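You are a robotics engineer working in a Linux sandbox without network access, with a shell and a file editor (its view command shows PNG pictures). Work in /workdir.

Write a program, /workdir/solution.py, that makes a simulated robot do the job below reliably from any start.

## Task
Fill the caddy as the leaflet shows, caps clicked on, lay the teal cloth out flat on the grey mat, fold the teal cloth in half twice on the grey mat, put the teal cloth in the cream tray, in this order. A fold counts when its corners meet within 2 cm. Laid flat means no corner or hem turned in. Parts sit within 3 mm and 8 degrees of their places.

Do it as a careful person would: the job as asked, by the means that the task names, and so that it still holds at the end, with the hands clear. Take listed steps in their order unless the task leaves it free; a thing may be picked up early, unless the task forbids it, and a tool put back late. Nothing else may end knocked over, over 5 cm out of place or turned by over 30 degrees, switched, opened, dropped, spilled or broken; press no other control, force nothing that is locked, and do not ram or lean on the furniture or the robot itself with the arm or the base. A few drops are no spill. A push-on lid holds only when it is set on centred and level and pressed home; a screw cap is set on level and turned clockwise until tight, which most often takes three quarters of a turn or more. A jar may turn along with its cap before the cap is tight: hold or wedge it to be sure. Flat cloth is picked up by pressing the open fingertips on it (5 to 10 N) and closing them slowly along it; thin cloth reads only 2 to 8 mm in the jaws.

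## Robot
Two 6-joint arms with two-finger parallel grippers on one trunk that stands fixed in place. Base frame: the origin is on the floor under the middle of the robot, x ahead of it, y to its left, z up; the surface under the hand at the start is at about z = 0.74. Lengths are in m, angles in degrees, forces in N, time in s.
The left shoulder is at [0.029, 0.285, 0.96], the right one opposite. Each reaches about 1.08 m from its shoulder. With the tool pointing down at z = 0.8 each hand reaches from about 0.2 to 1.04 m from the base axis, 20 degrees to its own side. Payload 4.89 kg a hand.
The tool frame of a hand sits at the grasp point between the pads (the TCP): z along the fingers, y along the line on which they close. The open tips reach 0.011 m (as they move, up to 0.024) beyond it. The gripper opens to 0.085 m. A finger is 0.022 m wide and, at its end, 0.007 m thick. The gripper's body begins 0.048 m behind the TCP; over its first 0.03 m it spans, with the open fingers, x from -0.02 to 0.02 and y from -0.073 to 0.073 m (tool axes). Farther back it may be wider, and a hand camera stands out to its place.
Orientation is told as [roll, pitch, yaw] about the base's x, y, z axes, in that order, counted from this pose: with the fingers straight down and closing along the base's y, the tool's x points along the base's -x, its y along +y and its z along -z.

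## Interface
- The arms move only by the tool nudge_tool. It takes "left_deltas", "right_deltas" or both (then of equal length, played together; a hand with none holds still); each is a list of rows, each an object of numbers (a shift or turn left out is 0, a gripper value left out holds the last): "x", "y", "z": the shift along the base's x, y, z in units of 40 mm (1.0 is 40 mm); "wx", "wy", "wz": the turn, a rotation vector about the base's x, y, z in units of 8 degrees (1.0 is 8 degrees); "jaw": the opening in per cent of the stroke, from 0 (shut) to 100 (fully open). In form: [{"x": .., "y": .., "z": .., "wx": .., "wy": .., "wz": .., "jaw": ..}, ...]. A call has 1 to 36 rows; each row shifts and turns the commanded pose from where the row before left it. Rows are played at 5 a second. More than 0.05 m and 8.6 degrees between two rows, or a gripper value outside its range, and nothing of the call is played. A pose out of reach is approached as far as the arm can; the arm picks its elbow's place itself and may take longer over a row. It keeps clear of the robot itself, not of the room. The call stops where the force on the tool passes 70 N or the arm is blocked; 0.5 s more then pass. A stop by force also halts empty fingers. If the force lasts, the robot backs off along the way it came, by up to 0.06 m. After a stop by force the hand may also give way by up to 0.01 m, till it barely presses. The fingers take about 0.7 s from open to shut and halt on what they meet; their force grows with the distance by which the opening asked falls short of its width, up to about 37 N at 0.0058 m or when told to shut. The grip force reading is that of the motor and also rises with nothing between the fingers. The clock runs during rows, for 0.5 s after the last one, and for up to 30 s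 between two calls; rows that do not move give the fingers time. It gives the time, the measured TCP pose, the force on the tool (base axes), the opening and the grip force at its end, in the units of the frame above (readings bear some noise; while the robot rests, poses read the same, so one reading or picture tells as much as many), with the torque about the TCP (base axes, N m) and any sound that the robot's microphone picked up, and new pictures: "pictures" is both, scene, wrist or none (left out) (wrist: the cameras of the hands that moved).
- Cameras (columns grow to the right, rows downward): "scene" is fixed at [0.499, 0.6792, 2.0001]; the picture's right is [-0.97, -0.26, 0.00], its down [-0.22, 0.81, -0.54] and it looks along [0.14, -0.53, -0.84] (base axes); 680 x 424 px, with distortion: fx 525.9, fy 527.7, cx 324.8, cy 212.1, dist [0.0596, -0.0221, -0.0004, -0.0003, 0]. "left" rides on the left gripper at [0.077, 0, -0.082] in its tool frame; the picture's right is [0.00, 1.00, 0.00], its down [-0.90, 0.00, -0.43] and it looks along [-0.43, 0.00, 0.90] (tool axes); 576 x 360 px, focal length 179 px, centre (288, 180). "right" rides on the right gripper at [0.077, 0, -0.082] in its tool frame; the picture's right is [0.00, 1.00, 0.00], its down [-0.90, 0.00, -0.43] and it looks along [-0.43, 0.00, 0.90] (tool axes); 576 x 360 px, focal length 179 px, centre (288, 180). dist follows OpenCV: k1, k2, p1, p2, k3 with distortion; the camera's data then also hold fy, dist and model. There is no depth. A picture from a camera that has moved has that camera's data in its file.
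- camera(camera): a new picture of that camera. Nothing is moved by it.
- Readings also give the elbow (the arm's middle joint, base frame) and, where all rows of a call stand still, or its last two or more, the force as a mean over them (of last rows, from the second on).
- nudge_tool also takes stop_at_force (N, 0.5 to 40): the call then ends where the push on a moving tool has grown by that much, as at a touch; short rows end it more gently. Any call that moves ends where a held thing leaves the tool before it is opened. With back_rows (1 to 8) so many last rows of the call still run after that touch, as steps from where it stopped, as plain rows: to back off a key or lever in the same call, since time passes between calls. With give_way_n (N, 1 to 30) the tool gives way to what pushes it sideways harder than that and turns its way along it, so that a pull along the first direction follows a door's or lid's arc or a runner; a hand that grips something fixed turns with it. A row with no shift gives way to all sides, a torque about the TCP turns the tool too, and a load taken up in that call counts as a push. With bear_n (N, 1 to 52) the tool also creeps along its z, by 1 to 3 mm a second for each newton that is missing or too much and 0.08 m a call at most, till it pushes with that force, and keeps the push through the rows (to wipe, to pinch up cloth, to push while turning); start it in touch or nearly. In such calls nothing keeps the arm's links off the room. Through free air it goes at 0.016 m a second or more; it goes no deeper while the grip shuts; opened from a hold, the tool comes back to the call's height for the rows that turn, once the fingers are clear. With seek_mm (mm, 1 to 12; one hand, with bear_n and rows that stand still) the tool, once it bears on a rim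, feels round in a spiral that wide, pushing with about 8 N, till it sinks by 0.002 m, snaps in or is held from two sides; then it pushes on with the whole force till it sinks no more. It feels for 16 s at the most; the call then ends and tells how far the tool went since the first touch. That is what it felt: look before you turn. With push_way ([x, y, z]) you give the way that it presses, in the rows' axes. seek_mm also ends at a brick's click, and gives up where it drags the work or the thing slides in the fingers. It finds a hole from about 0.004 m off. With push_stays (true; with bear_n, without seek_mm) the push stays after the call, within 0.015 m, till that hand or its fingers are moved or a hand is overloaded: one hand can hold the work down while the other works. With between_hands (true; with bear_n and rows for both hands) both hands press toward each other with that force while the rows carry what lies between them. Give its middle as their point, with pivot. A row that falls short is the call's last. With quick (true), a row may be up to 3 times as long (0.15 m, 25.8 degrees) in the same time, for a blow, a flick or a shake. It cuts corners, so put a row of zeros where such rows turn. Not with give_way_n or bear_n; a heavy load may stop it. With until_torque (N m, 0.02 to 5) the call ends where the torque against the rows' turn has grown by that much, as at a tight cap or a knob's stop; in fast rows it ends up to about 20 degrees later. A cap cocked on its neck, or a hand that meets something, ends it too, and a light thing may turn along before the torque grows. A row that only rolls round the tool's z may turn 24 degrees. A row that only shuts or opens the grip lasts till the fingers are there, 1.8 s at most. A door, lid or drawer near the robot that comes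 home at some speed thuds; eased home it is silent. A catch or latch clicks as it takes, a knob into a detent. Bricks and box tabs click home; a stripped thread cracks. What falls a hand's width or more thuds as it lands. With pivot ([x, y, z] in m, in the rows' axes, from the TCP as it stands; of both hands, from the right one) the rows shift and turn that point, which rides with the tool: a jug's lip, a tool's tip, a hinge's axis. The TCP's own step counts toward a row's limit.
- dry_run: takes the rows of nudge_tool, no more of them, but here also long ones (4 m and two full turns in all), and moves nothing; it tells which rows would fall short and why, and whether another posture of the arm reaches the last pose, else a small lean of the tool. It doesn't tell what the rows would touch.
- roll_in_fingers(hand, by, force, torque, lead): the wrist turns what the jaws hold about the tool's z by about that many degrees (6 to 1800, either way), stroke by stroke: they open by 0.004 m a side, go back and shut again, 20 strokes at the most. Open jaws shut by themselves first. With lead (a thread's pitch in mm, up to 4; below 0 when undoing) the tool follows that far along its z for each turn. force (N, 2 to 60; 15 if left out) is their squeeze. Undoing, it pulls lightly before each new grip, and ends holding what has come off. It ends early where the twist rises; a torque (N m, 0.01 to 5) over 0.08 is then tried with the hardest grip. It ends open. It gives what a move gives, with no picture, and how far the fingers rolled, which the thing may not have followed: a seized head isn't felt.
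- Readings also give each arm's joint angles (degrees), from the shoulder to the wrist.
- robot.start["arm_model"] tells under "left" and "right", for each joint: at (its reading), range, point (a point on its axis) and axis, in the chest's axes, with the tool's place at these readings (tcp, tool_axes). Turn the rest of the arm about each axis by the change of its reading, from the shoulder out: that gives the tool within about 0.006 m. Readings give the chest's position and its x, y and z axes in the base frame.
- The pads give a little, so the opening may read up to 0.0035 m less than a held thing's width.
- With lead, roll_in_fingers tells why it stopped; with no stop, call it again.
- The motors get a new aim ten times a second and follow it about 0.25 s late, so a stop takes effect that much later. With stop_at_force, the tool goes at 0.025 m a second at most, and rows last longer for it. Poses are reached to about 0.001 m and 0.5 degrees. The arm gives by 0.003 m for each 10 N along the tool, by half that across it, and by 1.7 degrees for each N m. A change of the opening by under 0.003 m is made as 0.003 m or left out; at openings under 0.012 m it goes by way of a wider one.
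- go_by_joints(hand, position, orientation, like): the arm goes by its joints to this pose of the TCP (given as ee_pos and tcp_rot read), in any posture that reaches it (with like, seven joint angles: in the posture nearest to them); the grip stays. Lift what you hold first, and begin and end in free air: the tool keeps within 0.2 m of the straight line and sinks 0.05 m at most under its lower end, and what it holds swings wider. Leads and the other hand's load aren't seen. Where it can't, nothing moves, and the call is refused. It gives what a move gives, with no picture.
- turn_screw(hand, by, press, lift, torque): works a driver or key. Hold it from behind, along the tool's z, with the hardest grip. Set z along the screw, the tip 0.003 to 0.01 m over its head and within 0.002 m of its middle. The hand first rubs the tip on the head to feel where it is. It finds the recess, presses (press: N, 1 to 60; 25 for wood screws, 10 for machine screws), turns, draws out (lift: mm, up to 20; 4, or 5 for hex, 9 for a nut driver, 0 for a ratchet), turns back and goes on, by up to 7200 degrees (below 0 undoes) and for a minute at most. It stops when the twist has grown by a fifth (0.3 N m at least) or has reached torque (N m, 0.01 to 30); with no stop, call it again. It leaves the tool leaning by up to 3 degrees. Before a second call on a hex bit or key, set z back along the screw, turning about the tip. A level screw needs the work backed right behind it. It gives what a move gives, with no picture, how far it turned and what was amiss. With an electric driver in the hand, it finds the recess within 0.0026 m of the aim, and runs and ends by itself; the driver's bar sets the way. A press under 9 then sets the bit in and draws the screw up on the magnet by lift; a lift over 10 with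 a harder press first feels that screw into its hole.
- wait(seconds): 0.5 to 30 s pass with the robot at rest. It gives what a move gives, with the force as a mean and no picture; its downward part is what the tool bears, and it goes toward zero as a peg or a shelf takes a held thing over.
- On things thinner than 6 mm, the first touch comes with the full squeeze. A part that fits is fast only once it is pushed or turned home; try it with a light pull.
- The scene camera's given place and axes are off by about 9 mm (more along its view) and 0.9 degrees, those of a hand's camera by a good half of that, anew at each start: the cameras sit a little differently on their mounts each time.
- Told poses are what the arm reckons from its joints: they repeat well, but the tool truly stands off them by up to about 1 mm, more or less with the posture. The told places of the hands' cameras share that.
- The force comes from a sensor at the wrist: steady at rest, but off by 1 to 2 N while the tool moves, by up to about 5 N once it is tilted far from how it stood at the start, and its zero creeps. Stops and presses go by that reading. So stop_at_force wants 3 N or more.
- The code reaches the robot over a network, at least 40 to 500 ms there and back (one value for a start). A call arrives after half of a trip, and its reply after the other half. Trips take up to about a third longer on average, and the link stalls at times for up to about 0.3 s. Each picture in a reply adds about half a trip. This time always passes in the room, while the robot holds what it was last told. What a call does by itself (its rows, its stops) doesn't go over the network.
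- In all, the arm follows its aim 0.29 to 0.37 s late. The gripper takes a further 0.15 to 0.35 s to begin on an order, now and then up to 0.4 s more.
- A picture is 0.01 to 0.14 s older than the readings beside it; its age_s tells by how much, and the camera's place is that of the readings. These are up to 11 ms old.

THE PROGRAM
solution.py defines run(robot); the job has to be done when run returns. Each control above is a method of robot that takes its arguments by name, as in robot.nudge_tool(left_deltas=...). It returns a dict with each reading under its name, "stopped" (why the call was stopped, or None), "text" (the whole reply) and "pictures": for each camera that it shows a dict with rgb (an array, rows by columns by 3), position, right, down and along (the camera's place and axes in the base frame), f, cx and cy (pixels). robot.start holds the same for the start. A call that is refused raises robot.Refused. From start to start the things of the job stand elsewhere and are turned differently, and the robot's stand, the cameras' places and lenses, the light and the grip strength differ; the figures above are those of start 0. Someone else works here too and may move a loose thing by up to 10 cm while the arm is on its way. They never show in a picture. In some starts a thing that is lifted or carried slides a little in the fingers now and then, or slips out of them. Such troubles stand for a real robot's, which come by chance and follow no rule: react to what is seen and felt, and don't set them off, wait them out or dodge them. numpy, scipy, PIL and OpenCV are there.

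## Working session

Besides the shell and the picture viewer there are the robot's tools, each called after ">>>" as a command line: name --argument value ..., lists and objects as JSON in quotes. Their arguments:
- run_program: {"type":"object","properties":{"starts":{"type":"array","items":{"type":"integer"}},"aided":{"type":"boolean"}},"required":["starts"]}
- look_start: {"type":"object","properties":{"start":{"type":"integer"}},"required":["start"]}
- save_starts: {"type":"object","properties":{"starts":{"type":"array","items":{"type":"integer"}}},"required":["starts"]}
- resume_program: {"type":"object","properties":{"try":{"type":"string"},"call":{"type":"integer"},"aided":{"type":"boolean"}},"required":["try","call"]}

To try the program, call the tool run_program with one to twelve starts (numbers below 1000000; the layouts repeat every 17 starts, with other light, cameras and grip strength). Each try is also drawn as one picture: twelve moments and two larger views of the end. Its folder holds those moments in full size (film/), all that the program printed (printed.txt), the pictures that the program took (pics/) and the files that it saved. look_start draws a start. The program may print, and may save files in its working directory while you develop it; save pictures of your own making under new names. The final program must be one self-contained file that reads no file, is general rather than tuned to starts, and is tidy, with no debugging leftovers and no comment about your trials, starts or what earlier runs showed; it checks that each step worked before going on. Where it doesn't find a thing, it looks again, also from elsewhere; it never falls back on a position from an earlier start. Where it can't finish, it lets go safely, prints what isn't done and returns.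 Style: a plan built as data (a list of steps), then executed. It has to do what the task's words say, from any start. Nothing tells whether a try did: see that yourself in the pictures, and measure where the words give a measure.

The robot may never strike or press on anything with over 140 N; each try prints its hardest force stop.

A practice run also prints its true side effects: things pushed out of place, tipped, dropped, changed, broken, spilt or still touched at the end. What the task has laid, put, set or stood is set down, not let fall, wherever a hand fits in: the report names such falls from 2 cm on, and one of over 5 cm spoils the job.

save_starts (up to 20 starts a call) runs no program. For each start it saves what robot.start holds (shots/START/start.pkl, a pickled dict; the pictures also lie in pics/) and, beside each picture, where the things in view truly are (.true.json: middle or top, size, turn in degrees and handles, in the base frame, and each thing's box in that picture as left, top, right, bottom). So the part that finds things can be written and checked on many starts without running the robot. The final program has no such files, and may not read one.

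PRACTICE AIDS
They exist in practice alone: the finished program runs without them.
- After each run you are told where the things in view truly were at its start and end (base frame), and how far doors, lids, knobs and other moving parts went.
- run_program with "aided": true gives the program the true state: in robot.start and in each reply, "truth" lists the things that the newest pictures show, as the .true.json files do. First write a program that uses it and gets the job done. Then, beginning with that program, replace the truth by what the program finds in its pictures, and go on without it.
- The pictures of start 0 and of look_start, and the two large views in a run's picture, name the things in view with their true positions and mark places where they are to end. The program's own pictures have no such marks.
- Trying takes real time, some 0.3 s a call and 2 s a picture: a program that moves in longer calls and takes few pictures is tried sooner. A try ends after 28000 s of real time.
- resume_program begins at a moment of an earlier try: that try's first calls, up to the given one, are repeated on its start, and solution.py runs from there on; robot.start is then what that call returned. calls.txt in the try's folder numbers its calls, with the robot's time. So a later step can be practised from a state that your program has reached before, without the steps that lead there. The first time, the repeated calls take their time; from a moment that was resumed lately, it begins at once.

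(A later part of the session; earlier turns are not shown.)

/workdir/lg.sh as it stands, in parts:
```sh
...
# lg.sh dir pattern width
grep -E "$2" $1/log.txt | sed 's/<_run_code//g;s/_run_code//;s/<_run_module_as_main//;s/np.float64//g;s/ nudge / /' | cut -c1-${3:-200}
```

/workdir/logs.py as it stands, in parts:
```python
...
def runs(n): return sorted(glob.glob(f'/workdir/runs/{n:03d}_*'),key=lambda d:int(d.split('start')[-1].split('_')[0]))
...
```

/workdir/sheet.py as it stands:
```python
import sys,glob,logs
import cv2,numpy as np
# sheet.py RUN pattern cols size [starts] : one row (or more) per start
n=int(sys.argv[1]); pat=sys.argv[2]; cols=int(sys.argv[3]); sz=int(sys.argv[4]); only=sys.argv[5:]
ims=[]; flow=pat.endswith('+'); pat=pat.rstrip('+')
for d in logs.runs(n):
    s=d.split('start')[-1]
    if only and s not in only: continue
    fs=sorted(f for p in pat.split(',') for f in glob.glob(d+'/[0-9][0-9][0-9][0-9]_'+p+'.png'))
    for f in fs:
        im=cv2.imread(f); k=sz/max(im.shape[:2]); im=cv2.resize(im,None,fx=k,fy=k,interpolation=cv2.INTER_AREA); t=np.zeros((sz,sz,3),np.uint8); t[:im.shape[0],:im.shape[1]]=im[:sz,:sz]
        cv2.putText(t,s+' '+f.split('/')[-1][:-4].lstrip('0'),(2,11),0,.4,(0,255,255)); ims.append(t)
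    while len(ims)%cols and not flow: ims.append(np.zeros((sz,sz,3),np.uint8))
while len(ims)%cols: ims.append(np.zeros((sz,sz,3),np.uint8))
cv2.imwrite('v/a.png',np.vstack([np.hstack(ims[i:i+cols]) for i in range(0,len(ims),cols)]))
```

View /workdir/v/a.png

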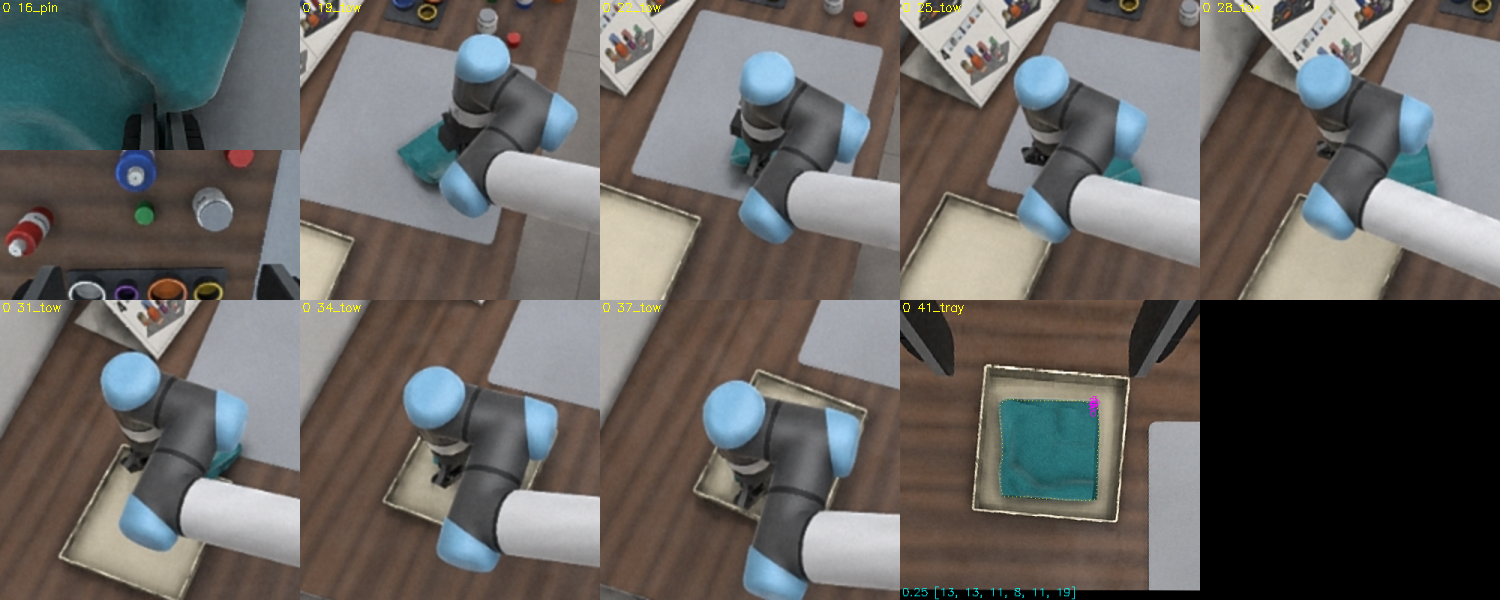

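```bash
cd /workdir; python3 - <<'E'
import glob,cv2,numpy as np,logs
ims=[]
for d in logs.runs(26):
    fs=sorted(glob.glob(d+'/*_laid.png'))
    im=cv2.imread(fs[-1]); g=cv2.cvtColor(im,cv2.COLOR_BGR2GRAY).astype(np.float32); m=np.median(g[150:250,150:250])
    im=np.clip((im.astype(np.float32)-m)*2+120,0,255).astype(np.uint8); im[380:]=cv2.imread(fs[-1])[380:]
    cv2.putText(im,d.split('start')[-1],(2,14),0,.6,(0,255,255),2); ims.append(cv2.resize(im,(380,380)))
cv2.imwrite('v/a.png',np.vstack([np.hstack(ims[i:i+4]) for i in (0,4,8)]))
E
```

```text
(no output)
```

View /workdir/v/a.png

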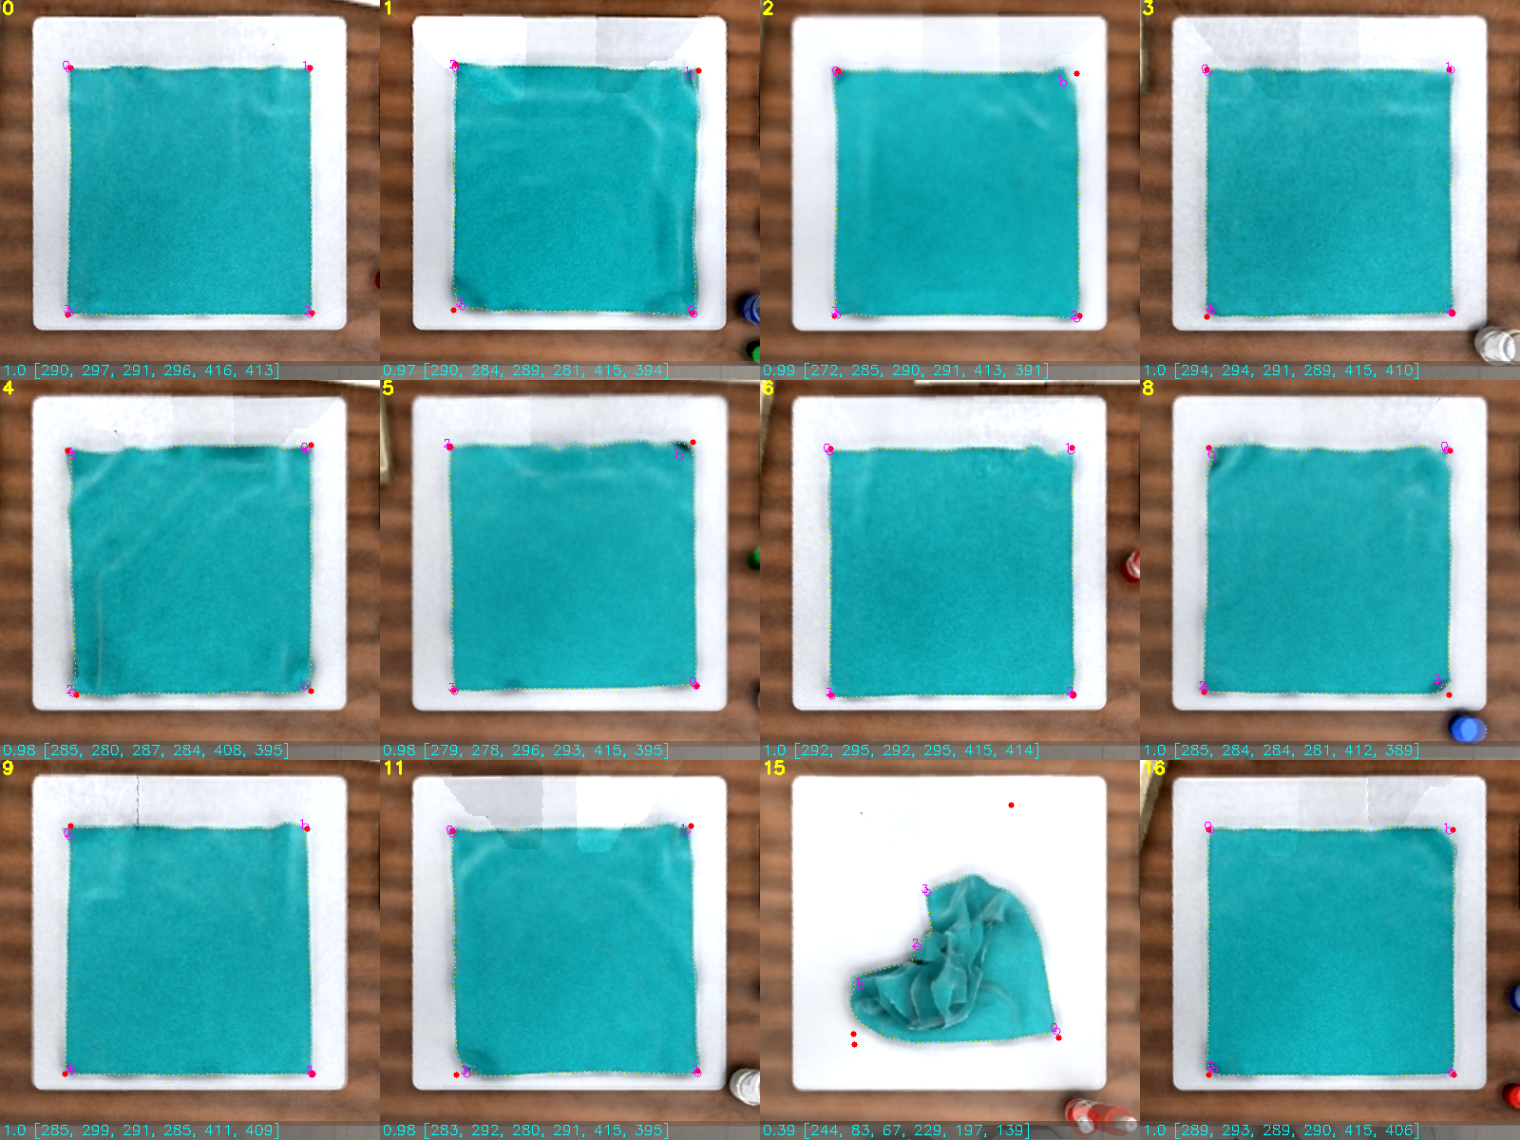

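```bash
cd /workdir; for s in 0 2 3 6 8 9 16 5; do echo "== $s"; grep -E "^# [0-9]+ (TRUE (laid|edge)|trail|stretch|hem|LOST)" runs/026_start$s/log.txt | sed 's/np.float64//g' | cut -c3-110 | tail -9; done
```

```text
== 0
18 TRUE laid 0.0229 0.27 [77, 123, 155, 68, 196, 57] [27 -1 -1 -1] 0.791
34 trail 0.325 99 {'l': (3, 19)}
51 trail 0.344 83 {'r': (1, 34)}
62 stretch 0.305 1.0 -0.1 {'l': (3, 31), 'r': (1, 35)}
80 stretch 0.227 1.3 -0.0 {'l': (3, 29), 'r': (2, 36)}
88 TRUE edge 0.064 0.76 [292, 220, 264, 207, 360, 341] [ 5  4 -2 13] 0.767
102 TRUE laid 0.0871 1.0 [288, 298, 290, 296, 415, 413] [6 3 1 1] 0.752
115 TRUE laid 0.0877 1.0 [290, 297, 291, 296, 416, 413] [5 3 1 1] 0.75
== 2
18 TRUE laid 0.0195 0.23 [75, 139, 186, 69, 204, 51] [24 -1  0  2] 0.799
34 trail 0.323 86 {'l': (3, 25)}
51 trail 0.302 101 {'r': (1, 44)}
68 trail 0.34 116 {'l': (3, 33)}
81 stretch 0.342 1.0 0.3 {'l': (3, 33), 'r': (1, 30)}
101 stretch 0.265 6.7 -0.1 {'l': (3, 32), 'r': (2, 39)}
109 TRUE edge 0.0651 0.75 [271, 223, 274, 201, 358, 332] [13  1 -7  1] 0.765
123 TRUE laid 0.0853 0.98 [270, 284, 285, 288, 408, 388] [13  1  1  1] 0.755
136 TRUE laid 0.0868 0.99 [272, 285, 290, 291, 413, 391] [12  1  1  1] 0.754
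== 3
102 trail 0.256 102 {'l': (3, 34)}
119 trail 0.257 95 {'r': (1, 62)}
136 trail 0.163 108 {'l': (2, 16)}
153 trail 0.338 100 {'r': (1, 35)}
165 stretch 0.33 1.2 -0.2 {'l': (3, 31), 'r': (1, 36)}
184 stretch 0.251 1.9 -0.3 {'l': (3, 30), 'r': (2, 36)}
192 TRUE edge 0.0694 0.8 [290, 212, 260, 196, 355, 329] [4 1 2 0] 0.768
206 TRUE laid 0.0879 1.0 [292, 294, 290, 289, 413, 410] [ 3  1  1 11] 0.753
219 TRUE laid 0.0881 1.0 [294, 294, 291, 289, 415, 410] [ 4  1  1 11] 0.753
== 6
18 TRUE laid 0.0218 0.27 [84, 105, 141, 66, 181, 70] [29 -1 -1 -1] 0.792
34 trail 0.326 99 {'l': (3, 21)}
51 trail 0.338 88 {'r': (1, 33)}
63 stretch 0.317 1.3 0.2 {'l': (3, 38), 'r': (1, 34)}
81 stretch 0.252 1.9 0.1 {'l': (3, 34), 'r': (2, 28)}
89 TRUE edge 0.0665 0.78 [293, 234, 279, 194, 368, 344] [  7   1 -13   0] 0.767
103 TRUE laid 0.0875 1.0 [292, 295, 291, 295, 415, 413] [6 1 1 1] 0.752
116 TRUE laid 0.0878 1.0 [292, 295, 292, 295, 415, 414] [6 1 1 1] 0.752
== 8
102 trail 0.316 116 {'l': (2, 36)}
119 trail 0.333 95 {'r': (0, 24)}
136 trail 0.184 101 {'l': (3, 72)}
153 trail 0.339 100 {'r': (0, 39)}
164 stretch 0.309 1.6 0.3 {'l': (2, 36), 'r': (0, 39)}
183 stretch 0.251 1.5 0.2 {'l': (2, 36), 'r': (3, 22)}
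191 TRUE edge 0.0624 0.74 [288, 192, 256, 244, 353, 339] [  7   8  -6 -50] 0.768
205 TRUE laid 0.0868 1.0 [284, 285, 284, 280, 411, 389] [ 8 10 10 14] 0.756
218 TRUE laid 0.0873 1.0 [285, 284, 284, 281, 412, 389] [ 7 10 10 14] 0.756
== 9
51 trail 0.282 96 {'r': (1, 31)}
68 trail 0.324 86 {}
85 trail 0.215 78 {'r': (1, 99)}
102 trail 0.344 91 {'l': (3, 41)}
113 stretch 0.31 0.9 0.1 {'l': (3, 40), 'r': (1, 35)}
132 stretch 0.253 3.8 -0.1 {'l': (3, 36), 'r': (2, 33)}
140 TRUE edge 0.069 0.8 [294, 268, 275, 201, 382, 352] [ 12   1 -34   1] 0.767
154 TRUE laid 0.0877 1.0 [283, 298, 290, 283, 407, 408] [14  1  2 11] 0.756
167 TRUE laid 0.088 1.0 [285, 299, 291, 285, 411, 409] [14  1  2 11] 0.756
== 16
71 trail 0.318 109 {'l': (3, 39)}
88 trail 0.183 93 {'r': (0, 45)}
105 trail 0.31 116 {'l': (3, 38)}
122 trail 0.342 94 {'r': (1, 34)}
135 stretch 0.334 1.6 0.4 {'l': (3, 35), 'r': (1, 33)}
154 stretch 0.265 7.8 0.1 {'l': (3, 32), 'r': (2, 32)}
162 TRUE edge 0.0652 0.78 [289, 252, 267, 209, 369, 344] [  1   1 -75  -1] 0.765
176 TRUE laid 0.0884 1.0 [289, 293, 289, 290, 415, 406] [ 1  1  1 14] 0.756
189 TRUE laid 0.0885 1.0 [289, 293, 289, 290, 415, 406] [ 1  1  1 14] 0.756
== 5
173 trail 0.3 125 {'l': (3, 23)}
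190 trail 0.157 87 {'r': (0, 54)}
207 trail 0.257 97 {'l': (3, 60)}
224 trail 0.352 86 {'r': (1, 14)}
236 stretch 0.328 0.9 -0.4 {'l': (3, 30), 'r': (1, 14)}
254 stretch 0.248 1.1 -0.2 {'l': (3, 31)}
262 TRUE edge 0.0669 0.79 [206, 281, 197, 270, 358, 322] [ 3 20  1 19] 0.768
276 TRUE laid 0.0867 0.98 [281, 279, 297, 290, 415, 395] [ 1 21  1  1] 0.763
289 TRUE laid 0.0872 0.98 [279, 278, 296, 293, 415, 395] [ 1 21  1  1] 0.763
```

```bash
cd /workdir; python3 - <<'E'
import glob,cv2,numpy as np,logs
ims=[]
for d in logs.runs(26):
    fs=sorted(glob.glob(d+'/*_heap.png'))
    im=cv2.imread(fs[0]); im=np.clip(im[70:330,70:330].astype(np.float32)*1.5,0,255).astype(np.uint8)
    im=cv2.resize(im,(380,380),interpolation=cv2.INTER_CUBIC); cv2.putText(im,d.split('start')[-1],(2,14),0,.6,(0,255,255),2); ims.append(im)
cv2.imwrite('v/a.png',np.vstack([np.hstack(ims[i:i+4]) for i in (0,4,8)]))
E
```

```text
(no output)
```

View /workdir/v/a.png

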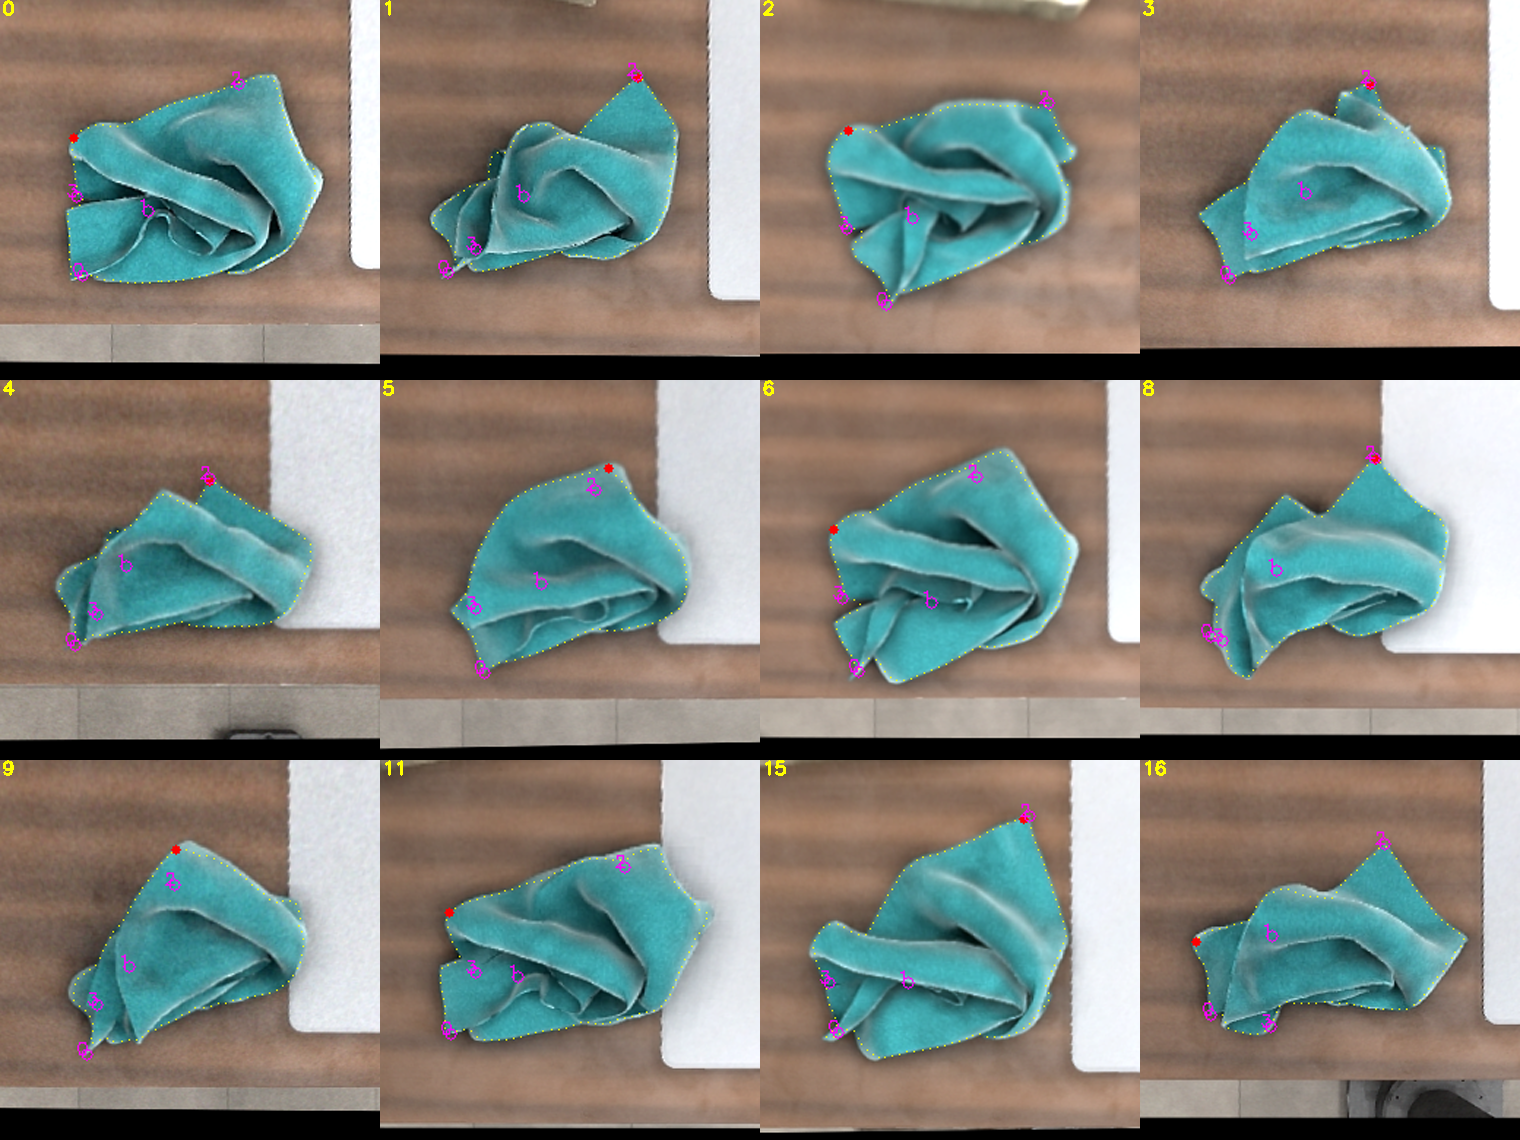

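```bash
cd /workdir; python3 - <<'E'
import re,logs
for d in logs.runs(26):
    out=[]
    for l in open(d+'/log.txt'):
        m=re.match(r"# (\d+) trail (\S+) (\d+) (.*)",l)
        if m: out.append(f"{m[2][2:]}:{''.join(re.findall(r'[lr]|[0-9]+|,',m[4].replace('None','')))}")
        elif re.match(r"# \d+ stretch",l): p=l.split(); out.append('S'+p[3][2:]+'('+''.join(re.findall(r'[lr]|[0-9]+|,',' '.join(p[6:])))+')')
        elif re.match(r"# \d+ TRUE laid",l): out.append('['+l.split()[5]+']')
        elif re.match(r"# \d+ (LOST|hem)",l): out.append(l.split(None,2)[2].strip()[:22])
    print(d.split('start')[-1],' '.join(out))
E
python3 sheet.py 26 'trail+' 10 155 1 4 3 8 11
```

```text
0 [0.27] 325:l3,19 344:r1,34 S305(l3,31,r1,35) S227(l3,29,r2,36) [1.0] [1.0]
1 [0.2] 274:l2,39 277:r3,38 313:l2,21 175:r3,100 339:l2,35 S305(l2,35,r0,46) S182(l2,29,r3,35) 337:l2,38 312:r0,30 311:l2,40 192:r3,79 255:l1,59 237:r3,41 143:l2,83 244:r3,36 LOST the cloth doesn't [0.24] 138:r0,76 22:l1,41 225:r3,29 129:l2,72 284:r3,33 263:l1,38 163:r3,75 305:l1,13 LOST the cloth doesn't [0.24] 145:l3,24 301:r1,35 344:l3,15 S33(l3,16,r1,31) S248(l3,15,r0,33) [0.94] [0.97]
2 [0.23] 323:l3,25 302:r1,44 34:l3,33 S342(l3,33,r1,30) S265(l3,32,r2,39) [0.98] [0.99]
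3 [0.18] 235:l3,72 259:r1,24 235:l3,62 215:r1,82 256:l3,34 257:r1,62 163:l2,16 338:r1,35 S33(l3,31,r1,36) S251(l3,30,r2,36) [1.0] [1.0]
4 [0.18] 218:l2,60 263:r1,35 264: 154:r1,74 237:l2,74 357:r1,29 S351(l3,36,r1,28) S268(l3,33,r0,35) [0.78] hem S182(l3,36,r0,37) [0.77] hem LOST the hand is held  [0.41] 302:l2,50 33:r0,24 325:l2,36 19:r3,88 331:l2,49 318:r0,34 158:l3,80 173:r0,46 LOST the cloth doesn't [0.16] 195:r0,81 255:l3,38 316:r0,38 177:l3,79 326:r0,43 344:l2,35 S323(l2,35,r0,24) S214(l2,37,r1,30) [0.89] [0.94] hem S182(l2,41,r1,34) [0.98] [0.98]
5 [0.19] 279:l2,35 346:r0,34 S307(l2,39,r0,34) S218(l2,37,r1,29) [0.84] hem LOST the hand is held  [0.44] 334:l3,32 319:r1,28 3:l3,23 157:r0,54 257:l3,60 352:r1,14 S328(l3,30,r1,14) S248(l3,31) [0.98] [0.98]
6 [0.27] 326:l3,21 338:r1,33 S317(l3,38,r1,34) S252(l3,34,r2,28) [1.0] [1.0]
8 [0.21] 266:l2,37 289:r0,30 242:l2,45 215:r3,66 316:l2,36 333:r0,24 184:l3,72 339:r0,39 S309(l2,36,r0,39) S251(l2,36,r3,22) [1.0] [1.0]
9 [0.17] 29:l2,75 282:r1,31 324: 215:r1,99 344:l3,41 S31(l3,40,r1,35) S253(l3,36,r2,33) [1.0] [1.0]
11 [0.26] 189:l3,6 232:r1,73 286:l3,39 154:r1,64 288:l3,47 298:r1,29 228:l2,67 281:r0,53 LOST the cloth doesn't [0.17] 178:r2,72 278:l0,18 342:r2,33 S298(l0,37,r2,33) S182(l0,34,r1,6) [0.97] hem S206(l3,38,r2,37) [0.85] hem LOST the cloth slipped [0.22] 293:l2,10 308:r0,42 296:l2,51 203:r0,70 319:l2,33 324:r0,44 155:l2,120 14:r0,25 LOST the cloth doesn't [0.18] 154:l3,92 273:r2,46 285:l0,28 203:r2,87 326:l0,32 349:r2,34 S315(l0,33,r2,34) S218(l0,33,r1,20) [0.93] hem S182(l3,27,r2,37) [0.96] [0.98]
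15 [0.28] 279:l2,33 27:r0,39 28:l2,61 203:r0,74 291:l2,31 303:r0,61 168:l1,90 26:r0,32 LOST the cloth doesn't [0.3] 262:r3,39 281:l1,10 277:r0,65 132:l1,70 262:r0,51 319:l2,42 172:r3,82 215:l2,43 LOST the cloth doesn't [0.41] 257:l2,23 341:r3,35 S329(l1,15,r3,35) S268(l1,15,r0,35) [0.98] [0.9] hem S2(l2,38,r3,31) [0.95] [0.95] [0.95] hem S206(l1,16,r0,37) [0.95] [0.92] [0.96] hem LOST the cloth slipped [0.39] 3:l3,33 347:r1,17 S334(l3,34,r1,17) S255(l3,34,r0,37)
16 [0.2] 219:l0,36 296:r1,110 318:l3,39 183:r0,45 31:l3,38 342:r1,34 S334(l3,35,r1,33) S265(l3,32,r2,32) [1.0] [1.0]
```

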